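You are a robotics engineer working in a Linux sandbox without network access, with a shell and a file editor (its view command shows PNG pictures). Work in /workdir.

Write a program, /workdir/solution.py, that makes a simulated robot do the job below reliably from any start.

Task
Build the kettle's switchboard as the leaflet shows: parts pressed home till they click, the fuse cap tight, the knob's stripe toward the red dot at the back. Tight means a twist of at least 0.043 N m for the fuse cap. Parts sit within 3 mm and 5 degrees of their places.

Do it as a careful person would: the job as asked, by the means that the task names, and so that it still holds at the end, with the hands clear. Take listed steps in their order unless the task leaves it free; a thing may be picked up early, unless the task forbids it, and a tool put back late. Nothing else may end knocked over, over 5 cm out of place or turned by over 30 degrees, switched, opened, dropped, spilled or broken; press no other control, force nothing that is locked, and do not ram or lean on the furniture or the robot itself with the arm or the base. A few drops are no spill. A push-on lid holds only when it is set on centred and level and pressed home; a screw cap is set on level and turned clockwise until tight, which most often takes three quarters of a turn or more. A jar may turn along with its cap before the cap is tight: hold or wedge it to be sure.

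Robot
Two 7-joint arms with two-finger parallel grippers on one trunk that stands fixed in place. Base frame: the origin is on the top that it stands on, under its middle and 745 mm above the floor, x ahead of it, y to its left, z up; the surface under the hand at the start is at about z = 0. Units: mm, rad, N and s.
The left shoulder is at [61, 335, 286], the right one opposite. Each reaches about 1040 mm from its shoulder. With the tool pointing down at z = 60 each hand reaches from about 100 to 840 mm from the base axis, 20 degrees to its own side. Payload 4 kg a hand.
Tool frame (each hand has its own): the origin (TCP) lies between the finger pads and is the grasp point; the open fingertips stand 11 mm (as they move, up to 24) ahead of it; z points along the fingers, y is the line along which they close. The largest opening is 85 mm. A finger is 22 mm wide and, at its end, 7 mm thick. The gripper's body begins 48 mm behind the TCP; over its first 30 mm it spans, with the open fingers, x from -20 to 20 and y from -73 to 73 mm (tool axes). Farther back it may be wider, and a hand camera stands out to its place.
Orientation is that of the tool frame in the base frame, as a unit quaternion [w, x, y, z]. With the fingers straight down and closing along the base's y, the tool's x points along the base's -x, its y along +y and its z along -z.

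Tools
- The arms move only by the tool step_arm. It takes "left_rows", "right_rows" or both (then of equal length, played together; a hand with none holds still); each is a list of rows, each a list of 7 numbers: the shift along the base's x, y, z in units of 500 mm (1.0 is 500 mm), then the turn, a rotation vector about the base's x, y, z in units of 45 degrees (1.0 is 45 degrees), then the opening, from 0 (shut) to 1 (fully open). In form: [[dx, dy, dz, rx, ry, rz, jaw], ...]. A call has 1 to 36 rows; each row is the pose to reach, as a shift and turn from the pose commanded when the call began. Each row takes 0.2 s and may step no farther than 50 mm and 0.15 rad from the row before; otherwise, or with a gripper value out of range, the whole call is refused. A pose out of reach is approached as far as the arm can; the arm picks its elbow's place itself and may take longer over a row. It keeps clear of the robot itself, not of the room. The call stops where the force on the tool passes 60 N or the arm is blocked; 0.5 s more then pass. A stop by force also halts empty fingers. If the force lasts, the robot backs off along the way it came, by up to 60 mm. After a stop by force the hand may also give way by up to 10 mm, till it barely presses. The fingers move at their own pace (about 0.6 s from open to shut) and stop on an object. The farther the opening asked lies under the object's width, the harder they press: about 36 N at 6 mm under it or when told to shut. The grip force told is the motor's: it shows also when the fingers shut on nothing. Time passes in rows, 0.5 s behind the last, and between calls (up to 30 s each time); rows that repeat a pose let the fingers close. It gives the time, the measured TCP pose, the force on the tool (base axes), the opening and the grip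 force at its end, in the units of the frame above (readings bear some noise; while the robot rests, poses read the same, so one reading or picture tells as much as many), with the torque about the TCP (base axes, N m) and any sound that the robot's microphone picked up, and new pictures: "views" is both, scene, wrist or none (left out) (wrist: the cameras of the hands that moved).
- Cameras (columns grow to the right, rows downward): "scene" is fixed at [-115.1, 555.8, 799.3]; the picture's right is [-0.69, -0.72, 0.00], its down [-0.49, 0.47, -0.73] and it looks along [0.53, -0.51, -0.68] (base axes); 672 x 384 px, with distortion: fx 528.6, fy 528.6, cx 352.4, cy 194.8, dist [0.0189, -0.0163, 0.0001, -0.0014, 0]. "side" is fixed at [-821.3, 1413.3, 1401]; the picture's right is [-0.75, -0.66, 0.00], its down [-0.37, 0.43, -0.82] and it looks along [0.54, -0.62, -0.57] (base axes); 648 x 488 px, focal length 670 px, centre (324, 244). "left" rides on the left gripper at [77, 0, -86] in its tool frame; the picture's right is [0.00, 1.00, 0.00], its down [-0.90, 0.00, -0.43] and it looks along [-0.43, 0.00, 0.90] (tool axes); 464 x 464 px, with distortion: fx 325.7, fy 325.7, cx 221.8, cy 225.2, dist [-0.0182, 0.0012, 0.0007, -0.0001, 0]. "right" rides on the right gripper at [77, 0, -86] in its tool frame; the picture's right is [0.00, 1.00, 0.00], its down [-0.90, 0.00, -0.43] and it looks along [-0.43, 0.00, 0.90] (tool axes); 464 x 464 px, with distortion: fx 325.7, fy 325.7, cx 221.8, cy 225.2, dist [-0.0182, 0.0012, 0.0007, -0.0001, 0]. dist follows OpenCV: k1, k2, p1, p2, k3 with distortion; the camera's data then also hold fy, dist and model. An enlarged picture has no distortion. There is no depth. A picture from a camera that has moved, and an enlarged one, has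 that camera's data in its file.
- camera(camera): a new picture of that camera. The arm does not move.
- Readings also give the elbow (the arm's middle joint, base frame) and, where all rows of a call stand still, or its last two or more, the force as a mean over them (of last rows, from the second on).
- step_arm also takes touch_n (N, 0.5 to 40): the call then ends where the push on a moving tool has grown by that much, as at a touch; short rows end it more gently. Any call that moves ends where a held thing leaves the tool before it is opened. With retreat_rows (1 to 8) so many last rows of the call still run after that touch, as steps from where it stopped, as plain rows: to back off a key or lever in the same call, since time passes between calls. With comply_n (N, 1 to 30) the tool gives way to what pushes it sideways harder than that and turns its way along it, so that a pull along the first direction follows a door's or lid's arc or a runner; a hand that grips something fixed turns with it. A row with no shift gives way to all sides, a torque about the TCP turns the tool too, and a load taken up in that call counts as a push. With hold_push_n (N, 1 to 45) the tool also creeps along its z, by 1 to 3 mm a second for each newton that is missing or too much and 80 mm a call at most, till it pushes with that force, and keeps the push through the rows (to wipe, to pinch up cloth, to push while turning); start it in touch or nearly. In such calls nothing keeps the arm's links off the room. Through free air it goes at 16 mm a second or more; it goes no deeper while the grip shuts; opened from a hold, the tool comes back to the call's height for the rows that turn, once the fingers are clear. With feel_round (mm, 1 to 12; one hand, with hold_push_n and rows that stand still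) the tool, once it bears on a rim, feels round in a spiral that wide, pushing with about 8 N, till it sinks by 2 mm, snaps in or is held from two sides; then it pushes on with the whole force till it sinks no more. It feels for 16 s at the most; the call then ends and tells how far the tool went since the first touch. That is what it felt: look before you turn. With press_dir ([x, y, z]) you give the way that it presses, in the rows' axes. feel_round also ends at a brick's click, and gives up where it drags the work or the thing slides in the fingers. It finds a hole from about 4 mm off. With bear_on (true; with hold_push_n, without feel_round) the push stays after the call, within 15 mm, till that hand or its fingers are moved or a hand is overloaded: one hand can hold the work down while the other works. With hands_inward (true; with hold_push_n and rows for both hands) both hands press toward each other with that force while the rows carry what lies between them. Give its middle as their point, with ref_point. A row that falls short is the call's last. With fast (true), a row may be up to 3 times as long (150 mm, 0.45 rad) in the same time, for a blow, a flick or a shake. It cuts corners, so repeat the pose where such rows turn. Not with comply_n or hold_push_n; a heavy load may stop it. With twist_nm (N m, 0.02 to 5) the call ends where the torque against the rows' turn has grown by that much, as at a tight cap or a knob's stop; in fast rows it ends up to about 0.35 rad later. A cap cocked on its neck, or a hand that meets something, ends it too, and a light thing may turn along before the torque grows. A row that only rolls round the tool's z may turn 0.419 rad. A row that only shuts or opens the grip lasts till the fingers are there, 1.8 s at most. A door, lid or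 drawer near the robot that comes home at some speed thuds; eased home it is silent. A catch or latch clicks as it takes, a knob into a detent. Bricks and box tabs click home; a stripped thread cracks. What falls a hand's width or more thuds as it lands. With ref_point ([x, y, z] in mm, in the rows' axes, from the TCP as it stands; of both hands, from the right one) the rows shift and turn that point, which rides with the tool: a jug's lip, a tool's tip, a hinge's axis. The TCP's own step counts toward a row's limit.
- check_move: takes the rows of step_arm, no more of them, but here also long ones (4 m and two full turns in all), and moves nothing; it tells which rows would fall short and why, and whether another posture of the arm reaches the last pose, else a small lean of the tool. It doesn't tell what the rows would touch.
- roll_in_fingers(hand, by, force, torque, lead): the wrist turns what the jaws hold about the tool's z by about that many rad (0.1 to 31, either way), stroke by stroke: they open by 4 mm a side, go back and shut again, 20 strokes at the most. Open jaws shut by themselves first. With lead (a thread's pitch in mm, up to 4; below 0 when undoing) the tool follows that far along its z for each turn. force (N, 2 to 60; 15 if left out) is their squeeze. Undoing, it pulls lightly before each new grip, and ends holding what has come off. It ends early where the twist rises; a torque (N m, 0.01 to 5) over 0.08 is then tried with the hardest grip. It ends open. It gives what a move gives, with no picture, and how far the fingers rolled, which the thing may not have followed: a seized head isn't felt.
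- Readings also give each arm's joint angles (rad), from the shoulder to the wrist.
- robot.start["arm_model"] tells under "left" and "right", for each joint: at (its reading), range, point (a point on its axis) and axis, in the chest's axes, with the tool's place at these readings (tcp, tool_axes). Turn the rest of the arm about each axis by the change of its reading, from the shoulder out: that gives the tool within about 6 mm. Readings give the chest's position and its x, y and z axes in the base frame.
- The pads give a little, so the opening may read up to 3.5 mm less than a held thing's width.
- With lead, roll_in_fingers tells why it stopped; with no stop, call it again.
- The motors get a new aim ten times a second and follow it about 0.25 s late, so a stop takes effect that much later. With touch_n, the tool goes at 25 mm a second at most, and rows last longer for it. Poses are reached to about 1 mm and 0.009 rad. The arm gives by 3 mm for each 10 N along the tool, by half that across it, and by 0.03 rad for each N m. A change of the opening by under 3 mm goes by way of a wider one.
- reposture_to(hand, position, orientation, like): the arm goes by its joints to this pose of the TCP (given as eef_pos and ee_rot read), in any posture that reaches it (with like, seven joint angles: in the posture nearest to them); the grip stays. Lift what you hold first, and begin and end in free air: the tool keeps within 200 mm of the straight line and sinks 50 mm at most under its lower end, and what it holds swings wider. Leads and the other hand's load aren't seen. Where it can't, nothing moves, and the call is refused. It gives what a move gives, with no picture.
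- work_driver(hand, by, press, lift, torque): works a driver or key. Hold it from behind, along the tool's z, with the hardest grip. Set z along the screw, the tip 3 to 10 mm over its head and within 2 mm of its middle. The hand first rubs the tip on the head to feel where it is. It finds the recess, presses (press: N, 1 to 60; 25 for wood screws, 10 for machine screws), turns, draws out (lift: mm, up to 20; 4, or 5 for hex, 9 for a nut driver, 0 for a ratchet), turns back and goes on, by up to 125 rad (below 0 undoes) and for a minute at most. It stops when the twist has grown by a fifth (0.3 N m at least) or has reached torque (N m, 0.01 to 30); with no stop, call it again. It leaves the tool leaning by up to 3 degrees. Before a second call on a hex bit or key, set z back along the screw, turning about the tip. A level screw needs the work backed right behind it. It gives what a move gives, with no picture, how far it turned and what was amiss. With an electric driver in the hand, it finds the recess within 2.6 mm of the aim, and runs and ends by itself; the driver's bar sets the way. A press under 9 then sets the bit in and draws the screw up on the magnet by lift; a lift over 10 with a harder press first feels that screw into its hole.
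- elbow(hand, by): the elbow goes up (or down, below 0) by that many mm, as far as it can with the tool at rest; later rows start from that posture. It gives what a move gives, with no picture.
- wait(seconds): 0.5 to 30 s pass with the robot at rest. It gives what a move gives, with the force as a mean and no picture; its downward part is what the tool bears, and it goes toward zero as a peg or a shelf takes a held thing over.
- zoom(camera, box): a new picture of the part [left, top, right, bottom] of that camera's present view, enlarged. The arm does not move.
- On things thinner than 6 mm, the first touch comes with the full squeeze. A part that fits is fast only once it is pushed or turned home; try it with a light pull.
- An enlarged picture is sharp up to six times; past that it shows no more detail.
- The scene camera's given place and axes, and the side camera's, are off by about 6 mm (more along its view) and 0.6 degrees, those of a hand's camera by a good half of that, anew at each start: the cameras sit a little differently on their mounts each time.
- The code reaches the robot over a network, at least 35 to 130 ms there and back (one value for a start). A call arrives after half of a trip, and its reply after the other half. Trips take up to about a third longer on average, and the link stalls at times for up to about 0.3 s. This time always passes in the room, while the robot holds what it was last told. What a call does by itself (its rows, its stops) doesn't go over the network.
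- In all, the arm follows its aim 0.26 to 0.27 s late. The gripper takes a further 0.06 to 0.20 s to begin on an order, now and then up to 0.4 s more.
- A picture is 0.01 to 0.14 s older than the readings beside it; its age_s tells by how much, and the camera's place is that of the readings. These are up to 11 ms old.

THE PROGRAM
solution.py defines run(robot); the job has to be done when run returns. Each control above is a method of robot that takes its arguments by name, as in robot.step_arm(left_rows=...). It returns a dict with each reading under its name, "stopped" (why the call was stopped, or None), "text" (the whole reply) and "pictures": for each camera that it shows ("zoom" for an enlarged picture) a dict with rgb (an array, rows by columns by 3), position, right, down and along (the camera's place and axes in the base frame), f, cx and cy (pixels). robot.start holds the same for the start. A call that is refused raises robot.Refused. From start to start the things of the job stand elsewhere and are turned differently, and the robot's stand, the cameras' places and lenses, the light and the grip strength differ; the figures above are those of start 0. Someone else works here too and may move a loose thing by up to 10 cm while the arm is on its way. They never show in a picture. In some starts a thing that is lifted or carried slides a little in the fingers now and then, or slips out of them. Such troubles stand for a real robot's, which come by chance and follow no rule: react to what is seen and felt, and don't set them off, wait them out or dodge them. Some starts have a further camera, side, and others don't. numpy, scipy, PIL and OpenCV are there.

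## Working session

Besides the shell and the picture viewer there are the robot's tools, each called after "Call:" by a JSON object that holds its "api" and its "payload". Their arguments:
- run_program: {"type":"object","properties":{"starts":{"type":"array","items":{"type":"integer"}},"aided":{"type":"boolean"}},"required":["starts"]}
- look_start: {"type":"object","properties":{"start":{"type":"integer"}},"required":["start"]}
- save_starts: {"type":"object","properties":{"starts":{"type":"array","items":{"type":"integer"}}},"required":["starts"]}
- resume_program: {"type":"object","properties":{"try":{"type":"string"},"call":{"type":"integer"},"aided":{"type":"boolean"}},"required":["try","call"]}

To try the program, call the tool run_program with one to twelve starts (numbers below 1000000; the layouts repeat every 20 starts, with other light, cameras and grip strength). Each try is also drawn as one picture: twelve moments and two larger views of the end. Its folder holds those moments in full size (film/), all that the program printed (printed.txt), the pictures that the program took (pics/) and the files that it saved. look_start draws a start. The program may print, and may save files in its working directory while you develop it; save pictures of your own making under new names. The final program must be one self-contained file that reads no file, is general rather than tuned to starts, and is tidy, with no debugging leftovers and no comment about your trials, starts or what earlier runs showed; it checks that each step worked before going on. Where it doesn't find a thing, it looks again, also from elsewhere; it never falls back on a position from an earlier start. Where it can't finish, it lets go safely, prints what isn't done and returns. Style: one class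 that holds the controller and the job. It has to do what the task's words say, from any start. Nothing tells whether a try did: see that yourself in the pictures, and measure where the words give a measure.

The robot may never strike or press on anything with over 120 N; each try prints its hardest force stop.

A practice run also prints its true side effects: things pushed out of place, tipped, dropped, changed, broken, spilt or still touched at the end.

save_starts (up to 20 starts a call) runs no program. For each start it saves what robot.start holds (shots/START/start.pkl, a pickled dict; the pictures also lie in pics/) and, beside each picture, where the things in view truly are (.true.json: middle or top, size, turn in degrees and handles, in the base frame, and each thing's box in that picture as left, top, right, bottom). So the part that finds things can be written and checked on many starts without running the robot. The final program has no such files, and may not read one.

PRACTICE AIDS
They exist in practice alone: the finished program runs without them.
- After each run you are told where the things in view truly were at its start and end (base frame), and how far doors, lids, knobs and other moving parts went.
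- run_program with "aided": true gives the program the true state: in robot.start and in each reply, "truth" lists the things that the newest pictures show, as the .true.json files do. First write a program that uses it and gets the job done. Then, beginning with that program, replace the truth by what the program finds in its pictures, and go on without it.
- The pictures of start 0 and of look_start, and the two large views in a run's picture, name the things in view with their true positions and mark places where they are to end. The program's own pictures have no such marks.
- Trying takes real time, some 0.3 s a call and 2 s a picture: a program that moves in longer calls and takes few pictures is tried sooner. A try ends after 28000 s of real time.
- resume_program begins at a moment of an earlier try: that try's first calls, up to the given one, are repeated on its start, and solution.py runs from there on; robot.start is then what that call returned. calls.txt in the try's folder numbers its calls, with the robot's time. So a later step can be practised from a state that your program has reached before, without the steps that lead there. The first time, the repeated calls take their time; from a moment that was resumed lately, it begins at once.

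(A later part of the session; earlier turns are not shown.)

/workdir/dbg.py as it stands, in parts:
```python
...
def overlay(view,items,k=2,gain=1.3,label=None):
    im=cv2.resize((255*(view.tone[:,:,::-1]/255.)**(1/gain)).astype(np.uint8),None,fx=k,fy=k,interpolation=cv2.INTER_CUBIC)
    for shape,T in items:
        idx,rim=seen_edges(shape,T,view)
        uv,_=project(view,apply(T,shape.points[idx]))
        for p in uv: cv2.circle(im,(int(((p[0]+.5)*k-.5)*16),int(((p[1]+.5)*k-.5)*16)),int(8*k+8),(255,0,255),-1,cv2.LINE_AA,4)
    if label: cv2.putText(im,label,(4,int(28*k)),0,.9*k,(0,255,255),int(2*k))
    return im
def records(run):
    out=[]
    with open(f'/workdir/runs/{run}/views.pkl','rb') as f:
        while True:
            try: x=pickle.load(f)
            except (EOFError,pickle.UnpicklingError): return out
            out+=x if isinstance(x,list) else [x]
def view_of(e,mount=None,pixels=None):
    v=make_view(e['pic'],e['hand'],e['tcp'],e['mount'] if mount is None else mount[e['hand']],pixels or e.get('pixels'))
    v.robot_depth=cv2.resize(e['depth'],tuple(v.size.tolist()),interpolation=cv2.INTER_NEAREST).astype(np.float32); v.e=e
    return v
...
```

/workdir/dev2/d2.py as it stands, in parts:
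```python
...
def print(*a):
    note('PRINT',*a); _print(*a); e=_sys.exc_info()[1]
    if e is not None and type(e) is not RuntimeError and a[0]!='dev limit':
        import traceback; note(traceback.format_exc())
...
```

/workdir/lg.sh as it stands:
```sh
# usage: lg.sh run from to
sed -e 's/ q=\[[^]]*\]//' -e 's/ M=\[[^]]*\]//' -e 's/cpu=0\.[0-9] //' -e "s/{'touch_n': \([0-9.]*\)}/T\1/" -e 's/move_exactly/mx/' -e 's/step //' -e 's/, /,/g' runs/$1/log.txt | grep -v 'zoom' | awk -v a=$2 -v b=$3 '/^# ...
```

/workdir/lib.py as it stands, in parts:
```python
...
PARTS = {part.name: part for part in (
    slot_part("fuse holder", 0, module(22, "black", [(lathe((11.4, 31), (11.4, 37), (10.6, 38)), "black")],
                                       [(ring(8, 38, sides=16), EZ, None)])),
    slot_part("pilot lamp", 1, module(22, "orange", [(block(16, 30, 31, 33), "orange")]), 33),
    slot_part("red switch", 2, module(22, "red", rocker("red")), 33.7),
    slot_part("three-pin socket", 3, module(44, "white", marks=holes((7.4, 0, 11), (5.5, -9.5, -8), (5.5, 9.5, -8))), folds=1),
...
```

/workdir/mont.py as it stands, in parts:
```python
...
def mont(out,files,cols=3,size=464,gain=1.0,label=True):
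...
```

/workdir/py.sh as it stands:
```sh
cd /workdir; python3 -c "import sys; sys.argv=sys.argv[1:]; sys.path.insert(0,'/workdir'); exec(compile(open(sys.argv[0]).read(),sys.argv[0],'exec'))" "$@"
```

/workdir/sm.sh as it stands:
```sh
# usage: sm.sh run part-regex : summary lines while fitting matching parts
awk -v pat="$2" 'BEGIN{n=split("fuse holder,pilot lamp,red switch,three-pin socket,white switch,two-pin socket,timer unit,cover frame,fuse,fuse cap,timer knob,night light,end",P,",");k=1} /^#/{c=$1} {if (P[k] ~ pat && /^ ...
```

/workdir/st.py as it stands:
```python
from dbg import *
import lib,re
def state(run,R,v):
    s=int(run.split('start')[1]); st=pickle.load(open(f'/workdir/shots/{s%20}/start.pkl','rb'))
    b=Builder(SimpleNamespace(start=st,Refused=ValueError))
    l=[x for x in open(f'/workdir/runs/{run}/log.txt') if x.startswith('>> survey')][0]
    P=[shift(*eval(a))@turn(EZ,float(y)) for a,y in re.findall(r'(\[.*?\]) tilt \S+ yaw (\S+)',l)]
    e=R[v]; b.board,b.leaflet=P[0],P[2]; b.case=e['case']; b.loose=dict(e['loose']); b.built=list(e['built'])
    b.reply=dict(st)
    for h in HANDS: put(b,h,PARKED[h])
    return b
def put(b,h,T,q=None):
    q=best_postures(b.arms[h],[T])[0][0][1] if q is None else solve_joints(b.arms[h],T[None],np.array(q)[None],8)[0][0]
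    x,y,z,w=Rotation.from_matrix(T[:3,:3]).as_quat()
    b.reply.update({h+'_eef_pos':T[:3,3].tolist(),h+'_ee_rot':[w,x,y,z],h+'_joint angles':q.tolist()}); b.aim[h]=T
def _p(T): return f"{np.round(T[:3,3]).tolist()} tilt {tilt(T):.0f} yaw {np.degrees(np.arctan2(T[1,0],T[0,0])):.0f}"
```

Call:
{"api": "run_program", "payload": {"starts": [2,5,7,8,10,11], "aided": true}}

```text
start 2: the program ran to its end; ended at 822 s after 408 calls; force stops 0; side effects: none; picture: runs/023_start2/film.png
truly, at the start (base frame, mm): fuse middle [435.0, 200.0, 27.0], turned -90.0 degrees; fuse holder middle [258.0, 219.0, 28.0], turned -5.0 degrees; pilot lamp middle [374.0, -367.0, 26.0], turned 36.0 degrees; red switch middle [335.0, -295.0, 26.0], turned -72.0 degrees; three-pin socket middle [642.0, 141.0, 16.0], turned -100.0 degrees; white switch middle [299.0, 141.0, 26.0], turned -179.0 degrees; two-pin socket middle [531.0, 74.0, 16.0], turned 51.0 degrees; timer unit middle [169.0, -316.0, 26.0], turned -122.0 degrees; cover frame middle [255.0, -110.0, 24.0], turned -90.0 degrees; fuse cap middle [377.0, 285.0, 10.0], turned -1.0 degrees; timer knob middle [319.0, -387.0, 18.0], turned -117.0 degrees; night light middle [333.0, -449.0, 34.0], turned 95.0 degrees; leaflet middle [606.0, -200.0, 133.0], turned -91.0 degrees; switchboard case middle [380.0, -110.0, 34.0], turned -90.0 degrees; green work board middle [340.0, -110.0, 14.0], turned -90.0 degrees
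truly, at the end (base frame, mm): fuse middle [381.0, -9.0, 70.0], turned -123.0 degrees; fuse holder middle [380.0, -9.0, 58.0], turned -90.0 degrees; pilot lamp middle [380.0, -32.0, 56.0], turned 90.0 degrees; red switch middle [381.0, -54.0, 56.0], turned -90.0 degrees; three-pin socket middle [380.0, -88.0, 55.0], turned -90.0 degrees; white switch middle [381.0, -121.0, 56.0], turned 91.0 degrees; two-pin socket middle [380.0, -155.0, 55.0], turned 90.0 degrees; timer unit middle [380.0, -200.0, 60.0], turned -90.0 degrees; cover frame middle [380.0, -110.0, 64.0], turned -90.0 degrees; fuse cap middle [380.0, -9.0, 81.0], turned 96.0 degrees; timer knob middle [380.0, -200.0, 79.0], turned -91.0 degrees; night light middle [380.0, -155.0, 79.0], turned -90.0 degrees; steeping pan middle [295.0, 820.0, 25.0], turned -90.0 degrees; herb cup middle [90.0, 770.0, 29.0], turned -90.0 degrees
The switchboard is built.

start 5: the program ran to its end; ended at 771 s after 388 calls; force stops 0; side effects: none; picture: runs/023_start5/film.png
truly, at the start (base frame, mm): fuse middle [385.0, 200.0, 27.0], turned -90.0 degrees; fuse holder middle [78.0, 110.0, 19.0], turned -146.0 degrees; pilot lamp middle [190.0, -337.0, 26.0], turned -38.0 degrees; red switch middle [303.0, -280.0, 26.0], turned -109.0 degrees; three-pin socket middle [178.0, 166.0, 25.0], turned -112.0 degrees; white switch middle [188.0, 86.0, 26.0], turned -175.0 degrees; two-pin socket middle [180.0, 233.0, 25.0], turned 177.0 degrees; timer unit middle [312.0, -345.0, 30.0], turned -61.0 degrees; cover frame middle [205.0, -110.0, 24.0], turned -90.0 degrees; fuse cap middle [257.0, 213.0, 20.0], turned 111.0 degrees; timer knob middle [404.0, -335.0, 18.0], turned -52.0 degrees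; night light middle [409.0, -517.0, 25.0], turned -159.0 degrees; switchboard case middle [330.0, -110.0, 34.0], turned -90.0 degrees; leaflet middle [559.0, -197.0, 133.0], turned -90.0 degrees; green work board middle [290.0, -110.0, 14.0], turned -90.0 degrees
truly, at the end (base frame, mm): fuse middle [330.0, -9.0, 70.0], turned -122.0 degrees; fuse holder middle [330.0, -9.0, 58.0], turned 90.0 degrees; pilot lamp middle [330.0, -32.0, 56.0], turned -90.0 degrees; red switch middle [330.0, -54.0, 56.0], turned -90.0 degrees; three-pin socket middle [330.0, -88.0, 55.0], turned -90.0 degrees; white switch middle [330.0, -122.0, 56.0], turned 90.0 degrees; two-pin socket middle [330.0, -155.0, 55.0], turned -89.0 degrees; timer unit middle [330.0, -200.0, 60.0], turned -90.0 degrees; cover frame middle [330.0, -110.0, 64.0], turned -90.0 degrees; fuse cap middle [330.0, -9.0, 81.0], turned 93.0 degrees; timer knob middle [330.0, -200.0, 79.0], turned -90.0 degrees; night light middle [330.0, -155.0, 79.0], turned -89.0 degrees; steeping pan middle [245.0, 820.0, 25.0], turned -90.0 degrees
The switchboard is built.

start 7: the program ran to its end; ended at 755 s after 381 calls; force stops 0; side effects: none; picture: runs/023_start7/film.png
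truly, at the start (base frame, mm): fuse middle [435.0, 350.0, 27.0], turned -90.0 degrees; fuse holder middle [400.0, 361.0, 28.0], turned -179.0 degrees; pilot lamp middle [336.0, -294.0, 26.0], turned -65.0 degrees; red switch middle [378.0, -222.0, 26.0], turned -167.0 degrees; three-pin socket middle [158.0, 106.0, 16.0], turned -57.0 degrees; white switch middle [168.0, 229.0, 17.0], turned -31.0 degrees; two-pin socket middle [576.0, 300.0, 16.0], turned 174.0 degrees; timer unit middle [303.0, -142.0, 30.0], turned 151.0 degrees; cover frame middle [255.0, 40.0, 24.0], turned -90.0 degrees; fuse cap middle [261.0, 304.0, 20.0], turned 144.0 degrees; timer knob middle [272.0, -328.0, 18.0], turned -157.0 degrees; night light middle [401.0, -365.0, 25.0], turned 173.0 degrees; switchboard case middle [380.0, 40.0, 34.0], turned -90.0 degrees; green work board middle [340.0, 40.0, 14.0], turned -90.0 degrees; leaflet middle [608.0, -65.0, 133.0], turned -91.0 degrees
truly, at the end (base frame, mm): fuse middle [380.0, 141.0, 70.0], turned -120.0 degrees; fuse holder middle [380.0, 141.0, 58.0], turned 90.0 degrees; pilot lamp middle [380.0, 118.0, 56.0], turned -90.0 degrees; red switch middle [380.0, 96.0, 56.0], turned -90.0 degrees; three-pin socket middle [380.0, 62.0, 55.0], turned -90.0 degrees; white switch middle [380.0, 29.0, 56.0], turned -90.0 degrees; two-pin socket middle [380.0, -5.0, 55.0], turned 90.0 degrees; timer unit middle [380.0, -50.0, 60.0], turned -89.0 degrees; cover frame middle [380.0, 40.0, 64.0], turned -90.0 degrees; fuse cap middle [380.0, 141.0, 81.0], turned 131.0 degrees; timer knob middle [380.0, -50.0, 79.0], turned -90.0 degrees; night light middle [380.0, -4.0, 80.0], turned -90.0 degrees
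Trouble with the fuse holder: it is no longer where it was.
The switchboard is built.

start 8: the program ran to its end; ended at 938 s after 458 calls; force stops 0; side effects: none; picture: runs/023_start8/film.png
truly, at the start (base frame, mm): fuse middle [435.0, 200.0, 27.0], turned -90.0 degrees; fuse holder middle [259.0, 151.0, 28.0], turned 2.0 degrees; pilot lamp middle [432.0, -508.0, 17.0], turned -152.0 degrees; red switch middle [357.0, -285.0, 26.0], turned 17.0 degrees; three-pin socket middle [528.0, 108.0, 16.0], turned -25.0 degrees; white switch middle [266.0, 75.0, 26.0], turned 165.0 degrees; two-pin socket middle [414.0, 255.0, 25.0], turned -91.0 degrees; timer unit middle [326.0, -432.0, 30.0], turned -142.0 degrees; cover frame middle [255.0, -110.0, 24.0], turned -90.0 degrees; fuse cap middle [292.0, 284.0, 11.0], turned 55.0 degrees; timer knob middle [415.0, -350.0, 18.0], turned -144.0 degrees; night light middle [134.0, -360.0, 23.0], turned 175.0 degrees; leaflet middle [609.0, -241.0, 133.0], turned -89.0 degrees; switchboard case middle [380.0, -110.0, 34.0], turned -90.0 degrees; green work board middle [340.0, -110.0, 14.0], turned -90.0 degrees
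truly, at the end (base frame, mm): fuse middle [380.0, -9.0, 70.0], turned -111.0 degrees; fuse holder middle [380.0, -9.0, 59.0], turned -90.0 degrees; pilot lamp middle [380.0, -32.0, 56.0], turned -90.0 degrees; red switch middle [380.0, -54.0, 56.0], turned 90.0 degrees; three-pin socket middle [380.0, -88.0, 55.0], turned -90.0 degrees; white switch middle [380.0, -121.0, 56.0], turned 91.0 degrees; two-pin socket middle [380.0, -155.0, 55.0], turned -90.0 degrees; timer unit middle [380.0, -200.0, 60.0], turned -90.0 degrees; cover frame middle [380.0, -110.0, 64.0], turned 90.0 degrees; fuse cap middle [380.0, -9.0, 81.0], turned 21.0 degrees; timer knob middle [380.0, -200.0, 79.0], turned -91.0 degrees; night light middle [380.0, -155.0, 79.0], turned 90.0 degrees
Trouble with the cover frame: it is not in the fingers.
Trouble with the night light: the fingers met something.
Trouble with the night light: the fingers met something.
Trouble with the night light: the way with it is barred.
The switchboard is built.

start 10: the program ran to its end; ended at 901 s after 431 calls; force stops 0; side effects: none; picture: runs/023_start10/film.png
truly, at the start (base frame, mm): fuse middle [385.0, 250.0, 27.0], turned -90.0 degrees; fuse holder middle [512.0, 69.0, 19.0], turned 79.0 degrees; pilot lamp middle [113.0, 3.0, 17.0], turned 161.0 degrees; red switch middle [363.0, -241.0, 26.0], turned -117.0 degrees; three-pin socket middle [50.0, 208.0, 16.0], turned -37.0 degrees; white switch middle [223.0, 179.0, 26.0], turned -14.0 degrees; two-pin socket middle [414.0, 321.0, 22.0], turned -54.0 degrees; timer unit middle [120.0, -108.0, 26.0], turned -46.0 degrees; cover frame middle [205.0, -60.0, 24.0], turned -90.0 degrees; fuse cap middle [309.0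, 276.0, 20.0], turned -84.0 degrees; timer knob middle [350.0, -323.0, 18.0], turned 37.0 degrees; night light middle [466.0, -505.0, 23.0], turned 128.0 degrees; switchboard case middle [330.0, -60.0, 34.0], turned -90.0 degrees; leaflet middle [558.0, -167.0, 133.0], turned -88.0 degrees; green work board middle [290.0, -60.0, 14.0], turned -90.0 degrees
truly, at the end (base frame, mm): fuse middle [331.0, 41.0, 70.0], turned -121.0 degrees; fuse holder middle [330.0, 41.0, 58.0], turned 90.0 degrees; pilot lamp middle [330.0, 18.0, 56.0], turned 90.0 degrees; red switch middle [330.0, -4.0, 56.0], turned -90.0 degrees; three-pin socket middle [330.0, -38.0, 55.0], turned -90.0 degrees; white switch middle [330.0, -72.0, 56.0], turned -90.0 degrees; two-pin socket middle [330.0, -105.0, 55.0], turned -89.0 degrees; timer unit middle [330.0, -150.0, 60.0], turned -90.0 degrees; cover frame middle [330.0, -60.0, 64.0], turned -90.0 degrees; fuse cap middle [331.0, 41.0, 81.0], turned -100.0 degrees; timer knob middle [330.0, -150.0, 79.0], turned -89.0 degrees; night light middle [330.0, -105.0, 79.0], turned -89.0 degrees
The switchboard is built.

start 11: the program ran to its end; ended at 945 s after 458 calls; force stops 0; side effects: none; picture: runs/023_start11/film.png
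truly, at the start (base frame, mm): fuse middle [385.0, 350.0, 27.0], turned -90.0 degrees; fuse holder middle [99.0, 65.0, 19.0], turned 77.0 degrees; pilot lamp middle [115.0, -133.0, 11.0], turned 31.0 degrees; red switch middle [266.0, -134.0, 26.0], turned 89.0 degrees; three-pin socket middle [306.0, 267.0, 25.0], turned 58.0 degrees; white switch middle [109.0, 197.0, 11.0], turned 0.0 degrees; two-pin socket middle [382.0, 438.0, 16.0], turned -139.0 degrees; timer unit middle [56.0, -220.0, 21.0], turned 179.0 degrees; cover frame middle [205.0, 40.0, 24.0], turned -90.0 degrees; fuse cap middle [302.0, 407.0, 20.0], turned 113.0 degrees; timer knob middle [226.0, -323.0, 18.0], turned -70.0 degrees; night light middle [416.0, -168.0, 34.0], turned 133.0 degrees; switchboard case middle [330.0, 40.0, 34.0], turned -90.0 degrees; leaflet middle [560.0, -60.0, 133.0], turned -90.0 degrees; green work board middle [290.0, 40.0, 14.0], turned -90.0 degrees
truly, at the end (base frame, mm): fuse middle [331.0, 141.0, 70.0], turned -122.0 degrees; fuse holder middle [330.0, 141.0, 58.0], turned 90.0 degrees; pilot lamp middle [330.0, 118.0, 56.0], turned 90.0 degrees; red switch middle [330.0, 96.0, 56.0], turned -90.0 degrees; three-pin socket middle [330.0, 62.0, 55.0], turned -90.0 degrees; white switch middle [330.0, 29.0, 56.0], turned -90.0 degrees; two-pin socket middle [330.0, -5.0, 55.0], turned 90.0 degrees; timer unit middle [330.0, -50.0, 60.0], turned -90.0 degrees; cover frame middle [330.0, 40.0, 64.0], turned -90.0 degrees; fuse cap middle [330.0, 141.0, 81.0], turned 103.0 degrees; timer knob middle [330.0, -50.0, 79.0], turned -90.0 degrees; night light middle [330.0, -6.0, 79.0], turned 90.0 degrees
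Trouble with the red switch: it is not in the fingers.
Trouble with the red switch: it is no longer where it was.
The switchboard is built.
```

```bash
cd /workdir; cp -r src keep/src_023; for s in 2 5 7 8 10 11; do tail -1 runs/023_start$s/log.txt; done; sh sm.sh 023_start7 '^fuse holder'; echo; sh sm.sh 023_start8 'frame|night'; echo;  sh sm.sh 023_start11 'red'; ls runs/023_start8
```

```text
real 2079 rss 303
real 2066 rss 292
real 1843 rss 309
real 2275 rss 294
real 2264 rss 300
real 2282 rss 311
#24 survey board [340.7,40.0,9.0] tilt 0.0 yaw -90.0 case [380.3,40.0,59.0] tilt 0.0 yaw -90.0 leaflet [513.5,-63.6,-0.0] tilt 0.0 yaw -91.1
#27 fit_in_place fuse sup 0.73 col 0.35 [0.7,-0.6,-0.0] tilt 0.0 yaw 0.1
#49 find_way left swings 2 [223.0,120.0,344.0] tilt 180.0 yaw 0.2 -> [223.0,380.0,344.0] tilt 180.0 yaw -0.0
#61 fit_in_place night light sup 0.20 col -1.00 [0.0,-4.2,-0.0] tilt 0.0 yaw -0.1
#70 fit_in_place night light sup 0.29 col -1.00 [-1.5,-0.4,-0.0] tilt 0.0 yaw -0.0
#74 find_way right swings 1 [396.6,-160.0,319.5] tilt 155.2 yaw 0.0 -> [223.0,-160.0,344.0] tilt 180.0 yaw -0.0
#87 search fuse holder cover frame [256.0,39.8,19.0] tilt 0.0 yaw -89.8; fuse [434.9,349.4,9.0] tilt 0.0 yaw -89.9; three-pin socket [157.8,105.6,0.0] tilt 0.0 yaw -57.3;
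#87 plan fuse holder left cost 0.34 w 40 spare 18 grasp [0.0,0.0,40.53] r[0.0,0.0,180.0] slant 0 seat [380.2,140.8,49.0] tilt 0.0 yaw -90.0
#90 look_at_part fuse holder sup 0.10 col 0.05 [369.8,361.1,9.0] tilt 3.3 yaw 80.3 moved [30.2 78.8]
#90 PRINT Trouble with the fuse holder: it is no longer where it was.
#101 search fuse holder cover frame [256.0,39.8,19.0] tilt 0.0 yaw -89.8; fuse [434.9,349.4,9.0] tilt 0.0 yaw -89.9; three-pin socket [157.8,105.6,0.0] tilt 0.0 yaw -57.3
#101 plan fuse holder left cost 0.19 w 22 spare 18 grasp [0.0,0.0,42.01] r[-0.0,-0.0,-90.0] slant 0 seat [380.2,140.8,49.0] tilt 0.0 yaw -90.0
#103 look_at_part fuse holder sup 0.73 col 0.91 [345.9,357.0,9.0] tilt 0.0 yaw -10.1 moved [0.5 0.5]
#109 sight_held [-0.24,0.19,-42.2] r[-0.1,-0.1,90.0] sure True at [379.5,140.3,101.6] tilt 0.2 yaw -90.0
#113 sight_held [-0.26,0.37,-42.2] r[-0.1,-0.1,90.0] sure True at [379.8,140.4,62.6] tilt 0.1 yaw -89.8
#124 fit_in_place fuse holder sup 0.84 col 0.69 [-0.2,0.2,0.0] tilt 0.0 yaw -0.1
#124 confirm True
#124 fit ========== fuse holder done

#234 plan cover frame right cost 0.51 w 60 spare 18 grasp [-40.0,0.0,17.9] r[0.0,0.0,0.0] slant 2 seat [380.2,-110.2,62.0] tilt 0.0 yaw -90.2
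#236 look_at_part cover frame sup 0.52 col 0.80 [256.1,-110.3,24.6] tilt 14.4 yaw -89.9 moved [ 2.9 12.4]
#236 plan cover frame right cost 0.76 w 60 spare 18 grasp [-40.0,0.0,20.9] r[0.0,0.0,0.0] slant 14 seat [380.2,-110.2,62.0] tilt 0.0 yaw -90.2
#238 look_at_part cover frame sup 0.66 col 0.64 [255.7,-110.1,24.5] tilt 5.5 yaw -90.1 moved [0.5 9. ]
#241 PRINT Trouble with the cover frame: it is not in the fingers.
#252 search cover frame fuse [434.6,200.5,9.0] tilt 0.0 yaw -90.1; timer knob [414.1,-349.6,9.0] tilt 0.0 yaw -143.1; fuse cap [291.8,284.3,-0.0] tilt 0.0 yaw 68.1; night
#252 plan cover frame left cost 0.72 w 60 spare 18 grasp [40.0,-0.0,17.9] r[0.0,0.0,180.0] slant 0 seat [380.2,-110.2,62.0] tilt 0.0 yaw -90.2
#255 look_at_part cover frame sup 0.38 col 0.71 [177.6,-163.3,18.0] tilt 0.0 yaw -16.0 moved [0.8 0.1]
#261 sight_held [40.15,0.36,-26.16] r[-6.0,-0.0,-179.7] sure False at [380.6,-110.3,90.5] tilt 4.2 yaw -90.0
#267 sight_held [40.05,0.56,-26.15] r[-6.1,-0.0,-179.7] sure False at [380.2,-109.5,74.0] tilt 0.1 yaw -90.1
#277 fit_in_place cover frame sup 0.64 col 0.74 [0.3,0.2,0.0] tilt 0.0 yaw -0.1
#277 confirm True
#277 fit ========== cover frame done
#355 plan night light right cost 6.28 w 38 spare 7.0 grasp [0.0,14.4,2.06] r[-110.4,110.4,29.6] slant 52 rest [224.0,-339.0,26.6] tilt 90.0 yaw 0.0
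#357 look_at_part night light sup 0.78 col 0.71 [150.6,-363.1,39.7] tilt 134.6 yaw 172.6 moved [1.9 1.6]
#359 PRINT Trouble with the night light: the fingers met something.
#369 search night light night light [150.5,-361.4,40.6] tilt 134.8 yaw 174.6
#369 plan night light left cost 6.31 w 38 spare 7.0 grasp [0.0,14.4,2.06] r[-110.4,110.4,29.6] slant 52 rest [224.0,-339.0,26.6] tilt 90.0 yaw 0.0
#373 look_at_part night light sup 0.76 col 0.68 [151.5,-363.1,40.0] tilt 134.1 yaw 172.3 moved [2.1 3.7]
#375 PRINT Trouble with the night light: the fingers met something.
#385 search night light night light [150.7,-361.2,41.0] tilt 135.2 yaw 175.1
#385 plan night light right cost 6.24 w 38 spare 7.0 grasp [-0.0,-13.65,3.36] r[110.4,110.4,-29.6] slant 52 rest [224.0,-339.0,26.6] tilt 90.0 yaw 180.0
#387 look_at_part night light sup 0.75 col 0.65 [151.7,-359.8,40.6] tilt 134.2 yaw 175.6 moved [1.8 3.5]
#391 find_way right NONE [148.7,-373.3,68.7] tilt 128.3 yaw -115.0 -> [224.0,-341.8,75.1] tilt 120.1 yaw -90.0
#391 find_way right NONE [148.7,-373.3,68.7] tilt 128.3 yaw -115.0 -> [224.0,-341.8,75.1] tilt 120.1 yaw -90.0
#391 PRINT Trouble with the night light: the way with it is barred.
#403 fit_in_place night light sup 0.17 col -0.99 [1.6,-3.7,0.0] tilt 0.0 yaw -0.2
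#404 search night light night light [240.8,-365.3,50.0] tilt 136.4 yaw 174.5
#404 plan night light left cost 4.36 w 34 spare 18 grasp [21.67,-0.0,15.23] r[166.3,-0.0,68.9] slant 1 rest [236.0,-339.0,28.6] tilt 90.0 yaw 90.0
#408 look_at_part night light sup 0.80 col 0.83 [241.2,-365.3,49.6] tilt 135.5 yaw 174.8 moved [0.6 1.2]
#415 sight_held [-22.53,0.49,-6.31] r[168.0,0.0,64.6] sure False at [236.0,-341.6,64.4] tilt 92.7 yaw -92.6
#419 plan night light right cost 2.92 w 34 spare 18 grasp [10.59,-0.0,45.33] r[46.6,-0.0,173.9] slant 60 seat [380.3,-155.3,61.0] tilt 0.0 yaw 90.0
#419 find_way left swings 4 [236.2,-316.1,78.2] tilt 132.2 yaw 89.6 -> [290.0,540.0,320.0] tilt 180.0 yaw -0.0
#424 find_way right swings 4 [290.0,-540.0,320.0] tilt 179.2 yaw 0.2 -> [236.3,-423.7,60.9] tilt 119.9 yaw 89.7
#430 look_at_part night light sup 0.80 col 0.83 [236.7,-337.7,28.2] tilt 91.3 yaw -82.0 moved [1.7 1.5]
#434 find_way right swings 4 [235.9,-382.9,67.9] tilt 118.6 yaw 88.6 -> [380.3,-144.2,145.7] tilt 150.2 yaw 90.0
#441 sight_held [-13.77,0.02,-44.26] r[-48.7,0.0,-173.3] sure False at [380.9,-154.5,99.8] tilt 1.4 yaw 90.0
#445 sight_held [-12.9,0.01,-44.72] r[48.2,-0.0,173.4] sure False at [379.9,-156.7,74.4] tilt 0.6 yaw 90.1
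#457 fit_in_place night light sup 0.82 col 0.85 [0.3,-0.1,0.0] tilt 0.0 yaw 0.3
#457 confirm True
#457 fit ========== night light done

#145 plan red switch left cost 0.50 w 40 spare 18 grasp [7.0,-0.0,40.53] r[0.0,0.0,180.0] slant 0 seat [329.7,95.8,49.0] tilt 0.0 yaw -89.9
#147 look_at_part red switch sup 0.67 col 0.88 [266.1,-134.0,9.0] tilt 0.0 yaw -91.0 moved [0.1 0.1]
#152 PRINT Trouble with the red switch: it is not in the fingers.
#163 search red switch cover frame [205.7,40.2,19.0] tilt 0.0 yaw -89.8; fuse [384.9,349.7,9.0] tilt 0.0 yaw -90.0; three-pin socket [305.6,266.5,9.0] tilt 0.0 yaw 57.9; 
#163 plan red switch left cost 5.01 w 40 spare 18 grasp [15.49,0.0,34.44] r[0.0,60.0,0.0] slant 21 rest [296.0,-388.0,0.6] tilt 0.0 yaw 90.0
#165 look_at_part red switch sup 0.11 col -0.95 [257.5,-155.4,21.4] tilt 89.8 yaw 178.0 moved [14.7 88.8]
#165 PRINT Trouble with the red switch: it is no longer where it was.
#177 search red switch cover frame [205.7,40.2,19.0] tilt 0.0 yaw -89.8; fuse [384.9,349.7,9.0] tilt 0.0 yaw -90.0; three-pin socket [305.6,266.5,9.0] tilt 0.0 yaw 57.9; 
#177 plan red switch left cost 3.77 w 40 spare 18 grasp [15.49,0.0,34.44] r[0.0,60.0,0.0] slant 24 rest [296.0,-388.0,0.6] tilt 0.0 yaw 90.0
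#180 look_at_part red switch sup 0.68 col 0.80 [247.6,-202.5,17.9] tilt 82.7 yaw 90.9 moved [1.2 3.2]
#184 find_way left swings 2 [243.6,-234.6,67.5] tilt 157.4 yaw -96.3 -> [296.0,-372.7,70.4] tilt 119.9 yaw -90.0
#189 sight_held [23.27,0.47,-31.56] r[-0.0,-60.4,-0.0] sure False at [295.3,-389.0,34.4] tilt 0.3 yaw 90.0
#193 plan red switch right cost 1.09 w 40 spare 18 grasp [-4.15,0.0,40.99] r[0.0,-15.0,0.0] slant 15 seat [329.7,95.8,49.0] tilt 0.0 yaw -89.9
#193 find_way left swings 3 [296.6,-332.9,57.4] tilt 119.4 yaw -89.8 -> [290.0,540.0,320.0] tilt 180.0 yaw -0.0
#199 look_at_part red switch sup 0.72 col 0.76 [296.9,-387.0,-0.0] tilt 0.0 yaw 89.6 moved [1.5 0.4]
#206 sight_held [-5.43,-0.26,-41.48] r[0.0,14.9,0.0] sure True at [329.8,94.3,101.8] tilt 0.4 yaw -89.8
#210 sight_held [-5.38,-0.24,-41.48] r[-0.0,14.9,0.0] sure True at [329.6,95.4,62.8] tilt 0.3 yaw -89.9
#220 fit_in_place red switch sup 0.61 col 0.49 [0.3,0.4,0.0] tilt 0.0 yaw 0.7
#220 confirm True
#220 fit ========== red switch done
calls.txt
film
film.png
log.txt
pics
printed.txt
solution.py
views.pkl
way391.pkl
```

View /workdir/runs/023_start8/film.png

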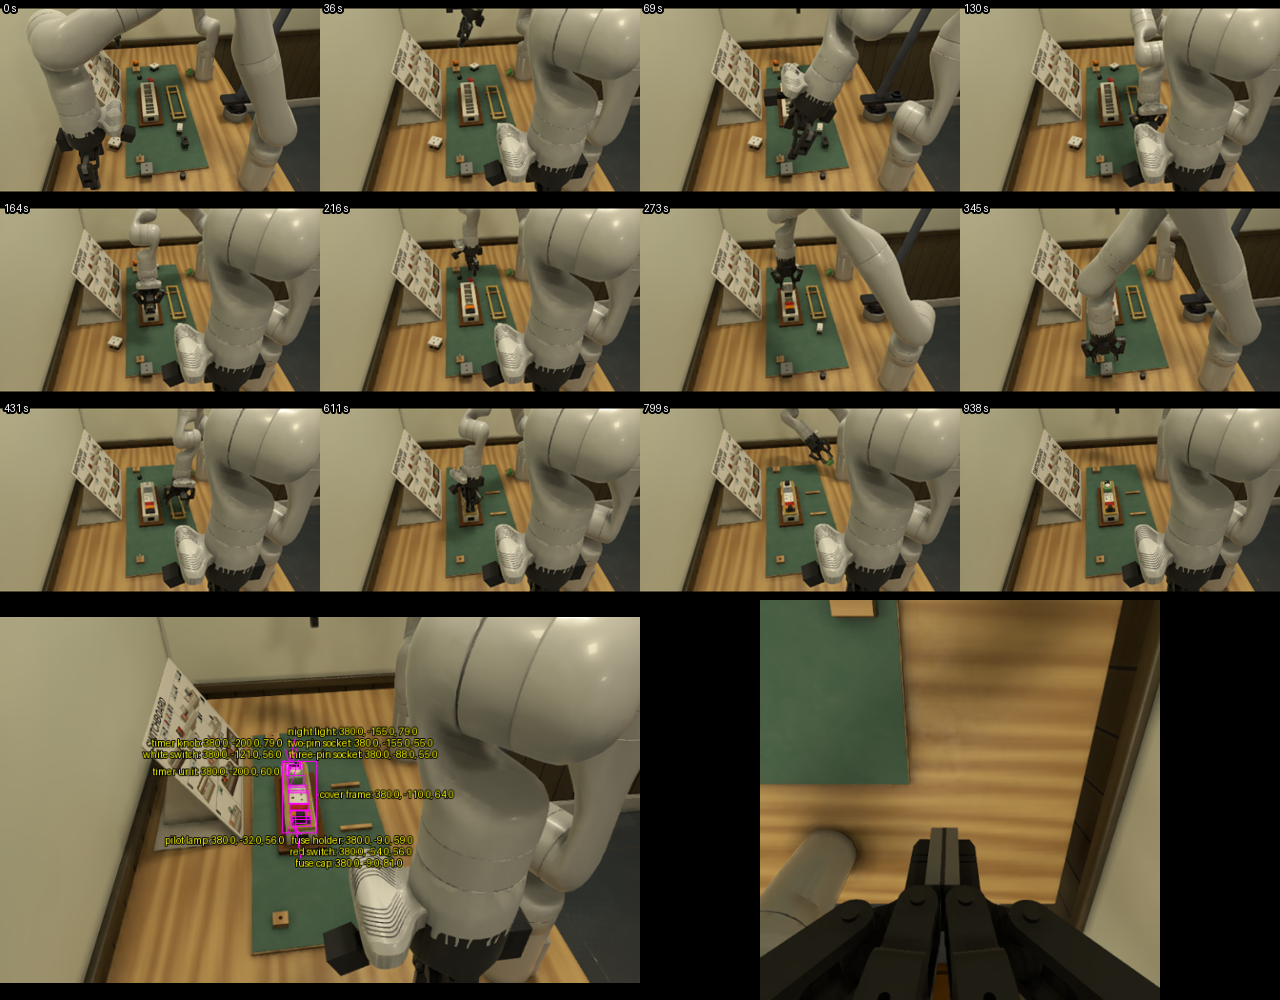

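```bash
cd /workdir; sh lg.sh 023_start8 234 243 260; sh lg.sh 023_start8 355 360 260;  sh lg.sh 023_start8 372 376 260; sh lg.sh 023_start8 386 396 260; sh lg.sh 023_start11 146 153 260
```

```text
#235 t=423.9 cpu=1.5 right 5 travel<go  p=[254.7,-67.4,86.7] F=[-0.7,0.1,0.3] w=78.5  e=[-1.1,0.1,-0.3]
>> look_at_part cover frame sup 0.52 col 0.80 [256.1,-110.3,24.6] tilt 14.4 yaw -89.9 moved [ 2.9 12.4]
>> plan cover frame right cost 0.76 w 60 spare 18 grasp [-40.0,0.0,20.9] r[0.0,0.0,0.0] slant 14 seat [380.2,-110.2,62.0] tilt 0.0 yaw -90.2
#237 t=426.3 cpu=1.2 right 2 travel<go  p=[239.4,-67.9,87.2] F=[0.7,0.0,-0.2] w=78.5  e=[-0.3,0.5,-0.0]
>> look_at_part cover frame sup 0.66 col 0.64 [255.7,-110.1,24.5] tilt 5.5 yaw -90.1 moved [0.5 9. ]
#239 t=427.7 right 2 pick<advance  p=[251.0,-68.8,72.4] F=[-0.2,0.2,-0.1] w=78.5  e=[-0.1,1.3,0.2]
#240 t=430.8 right 12 feel_way<pick T6 p=[252.9,-69.7,45.1] F=[0.4,0.0,0.6] w=78.5  e=[-0.8,0.4,-0.2]
#241 t=432.6 right 1 grip<pick  p=[252.8,-70.2,45.6] F=[0.4,0.6,0.5] w=9.7  e=[-0.7,-0.2,0.3]
PRINT Trouble with the cover frame: it is not in the fingers.
#242 t=434.0 right 4 back_off<recover  p=[248.4,-70.5,89.4] F=[0.1,-0.7,-1.5] w=9.7  e=[-0.7,-0.8,-0.6]
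#243 t=437.3 right 12 travel<go  p=[221.9,-160.2,342.9] F=[0.7,0.6,0.0] w=9.7  e=[-1.1,-0.2,-1.1]
#356 t=721.3 cpu=2.4 right 10 travel<go  p=[178.7,-327.0,67.6] F=[0.6,-0.3,0.0] w=45.5  e=[-0.9,0.6,1.0]
>> look_at_part night light sup 0.78 col 0.71 [150.6,-363.1,39.7] tilt 134.6 yaw 172.6 moved [1.9 1.6]
#358 t=722.5 right 2 pick<advance  p=[168.1,-337.1,55.2] F=[0.2,0.5,-0.6] w=45.5  e=[-1.1,0.4,0.5]
#359 t=725.4 right 12 feel_way<pick T6 p=[155.2,-346.8,41.5] F=[0.3,-0.2,0.2] w=45.5 right hand out of reach,approached as far as the arm can: row 11 (row 11: the arm would meet the robot's body; short by 4.0 mm and 0.0 rad) e=[0.0,0.0,0.0]
PRINT Trouble with the night light: the fingers met something.
#360 t=726.8 right 4 back_off<recover  p=[184.4,-327.1,67.8] F=[-0.4,0.2,-0.2] w=45.5  e=[-1.3,0.9,-1.0]
#372 t=746.6 left 1 travel<go  p=[180.0,-326.9,64.8] F=[0.3,0.1,0.5] w=45.3  e=[-0.2,0.4,-1.9]
>> look_at_part night light sup 0.76 col 0.68 [151.5,-363.1,40.0] tilt 134.1 yaw 172.3 moved [2.1 3.7]
#374 t=747.9 left 2 pick<advance  p=[171.7,-339.2,54.2] F=[0.2,0.0,0.1] w=45.3  e=[0.7,-0.9,-1.3]
#375 t=750.9 left 12 feel_way<pick T6 p=[154.4,-347.2,41.1] F=[-0.6,-0.4,0.3] w=45.3 left hand out of reach,approached as far as the arm can: row 12 (row 12: the arm would meet the robot's body; short by 4.0 mm and 0.0 rad) e=[0.0,0.0,0.0]
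PRINT Trouble with the night light: the fingers met something.
#376 t=752.5 left 4 back_off<recover  p=[186.8,-330.2,67.6] F=[-0.2,0.4,0.6] w=45.3  e=[1.3,-0.4,-1.0]
#386 t=770.4 cpu=2.7 right 15 travel<go  p=[172.8,-400.7,66.6] F=[-0.4,-0.5,0.3] w=45.4  e=[0.5,-0.9,0.7]
>> look_at_part night light sup 0.75 col 0.65 [151.7,-359.8,40.6] tilt 134.2 yaw 175.6 moved [1.8 3.5]
#388 t=771.7 right 2 pick<advance  p=[164.5,-387.7,56.2] F=[0.3,-0.5,0.0] w=45.4  e=[-0.3,-0.5,0.9]
#389 t=774.7 right 12 feel_way<pick T6 p=[148.9,-373.1,39.0] F=[0.2,-0.5,-0.6] w=45.4  e=[0.2,0.2,0.4]
#390 t=776.2 right 1 grip<pick  p=[149.0,-373.2,39.1] F=[-1.2,-1.1,0.2] w=38.1  e=[0.3,0.1,0.4]
#391 t=777.6 right 4 pick<advance  p=[149.9,-374.8,68.3] F=[3.0,-0.8,-1.5] w=38.1  e=[1.2,-1.5,-0.4]
>> find_way right NONE [148.7,-373.3,68.7] tilt 128.3 yaw -115.0 -> [224.0,-341.8,75.1] tilt 120.1 yaw -90.0
>> find_way right NONE [148.7,-373.3,68.7] tilt 128.3 yaw -115.0 -> [224.0,-341.8,75.1] tilt 120.1 yaw -90.0
PRINT Trouble with the night light: the way with it is barred.
#392 t=798.5 cpu=19.2 right 5 recover<fit  p=[149.7,-374.5,102.6] F=[3.3,-2.8,-2.0] w=38.1  e=[1.0,-1.2,-0.3]
#393 t=799.9 right 3 travel<recover  p=[240.0,-377.3,76.9] F=[0.2,0.0,-0.1] w=38.1  e=[0.9,0.5,-0.5]
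#394 t=803.9 right 19 feel_way<recover T4 p=[239.3,-377.2,48.1] F=[-0.5,0.0,0.7] w=38.1 stopped in row 17 (right hand): the force on the tool changed by as much as was asked; the commanded pose now lies on the row's line,as far along as the tool got e=[0.2,0.6
#395 t=805.1 right 1 grip<let_go  p=[239.2,-378.1,48.2] F=[-0.9,0.0,0.6] w=44.8  e=[0.1,-0.3,0.1]
#396 t=806.7 right 4 back_off<recover  p=[265.2,-400.8,77.3] F=[0.5,-0.4,0.1] w=44.8  e=[-0.5,-0.2,0.9]
#146 t=265.8 cpu=7.0 left 6 travel<go  p=[266.8,-140.4,94.2] F=[-0.6,-0.2,-0.4] w=57.9  e=[0.9,0.6,-0.3]
>> look_at_part red switch sup 0.67 col 0.88 [266.1,-134.0,9.0] tilt 0.0 yaw -91.0 moved [0.1 0.1]
#148 t=268.4 left 2 pick<advance  p=[265.9,-140.3,76.7] F=[0.8,0.7,-0.4] w=57.9  e=[-0.1,0.7,0.2]
#149 t=271.4 left 12 feel_way<pick T6 p=[266.3,-140.8,48.9] F=[-0.4,0.0,0.4] w=57.9  e=[0.3,0.2,-0.6]
#150 t=272.9 left 1 grip<pick  p=[266.2,-140.9,49.0] F=[-0.7,0.7,1.0] w=40.3  e=[0.1,0.0,-0.4]
#151 t=274.4 left 4 pick<advance  p=[266.1,-141.3,79.7] F=[0.2,-0.7,-0.8] w=40.3  e=[0.0,-0.4,0.3]
#152 t=276.8 left 8 travel<carry  p=[310.8,20.8,138.0] F=[-1.2,-0.2,-0.3] w=0.0 stopped in row 8 (left hand): the held thing left the tool; the commanded pose is now the measured one e=[0.0,0.0,0.0]
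PRINT Trouble with the red switch: it is not in the fingers.
#153 t=280.2 left 12 travel<go  p=[396.5,119.7,319.9] F=[-0.2,0.1,-0.8] w=0.0  e=[-0.1,-0.3,0.4]
```

```bash
cd /workdir; cat > /tmp/v1.py <<'EOF'
from st import *
from st import _p
R=records('023_start8')
ims=[]
for i,e in enumerate(R):
    if e['n'] in (236,238,255,357,387):
        v=view_of(e); name='cover frame' if e['n']<300 else 'night light'
        t=[t for t in e['truth'] or [] if t['name']==name]
        print(e['n'],_p(e['loose'][name]),[(x['centre'],x['yaw'],x.get('tilt')) for x in t],v.size)
        ims.append(overlay(v,[(PARTS[name].shape,e['loose'][name])],1,label=str(e['n'])))
mont('/tmp/o.png',ims,3,520)
EOF
sh py.sh /tmp/v1.py
```

```text
236 [258.0, -108.0, 25.0] tilt 2 yaw -90 [([255.0, -110.0, 24.0], -90.0, 0)] [464 464]
238 [256.0, -110.0, 25.0] tilt 14 yaw -90 [([255.0, -110.0, 24.0], -90.0, 0)] [464 464]
255 [177.0, -163.0, 18.0] tilt 0 yaw -16 [([178.0, -163.0, 14.0], 164.0, 5)] [464 464]
357 [150.0, -361.0, 40.0] tilt 135 yaw 175 [([134.0, -360.0, 23.0], 175.0, 135)] [464 464]
387 [151.0, -361.0, 41.0] tilt 135 yaw 175 [([134.0, -360.0, 23.0], 175.0, 135)] [464 464]
```

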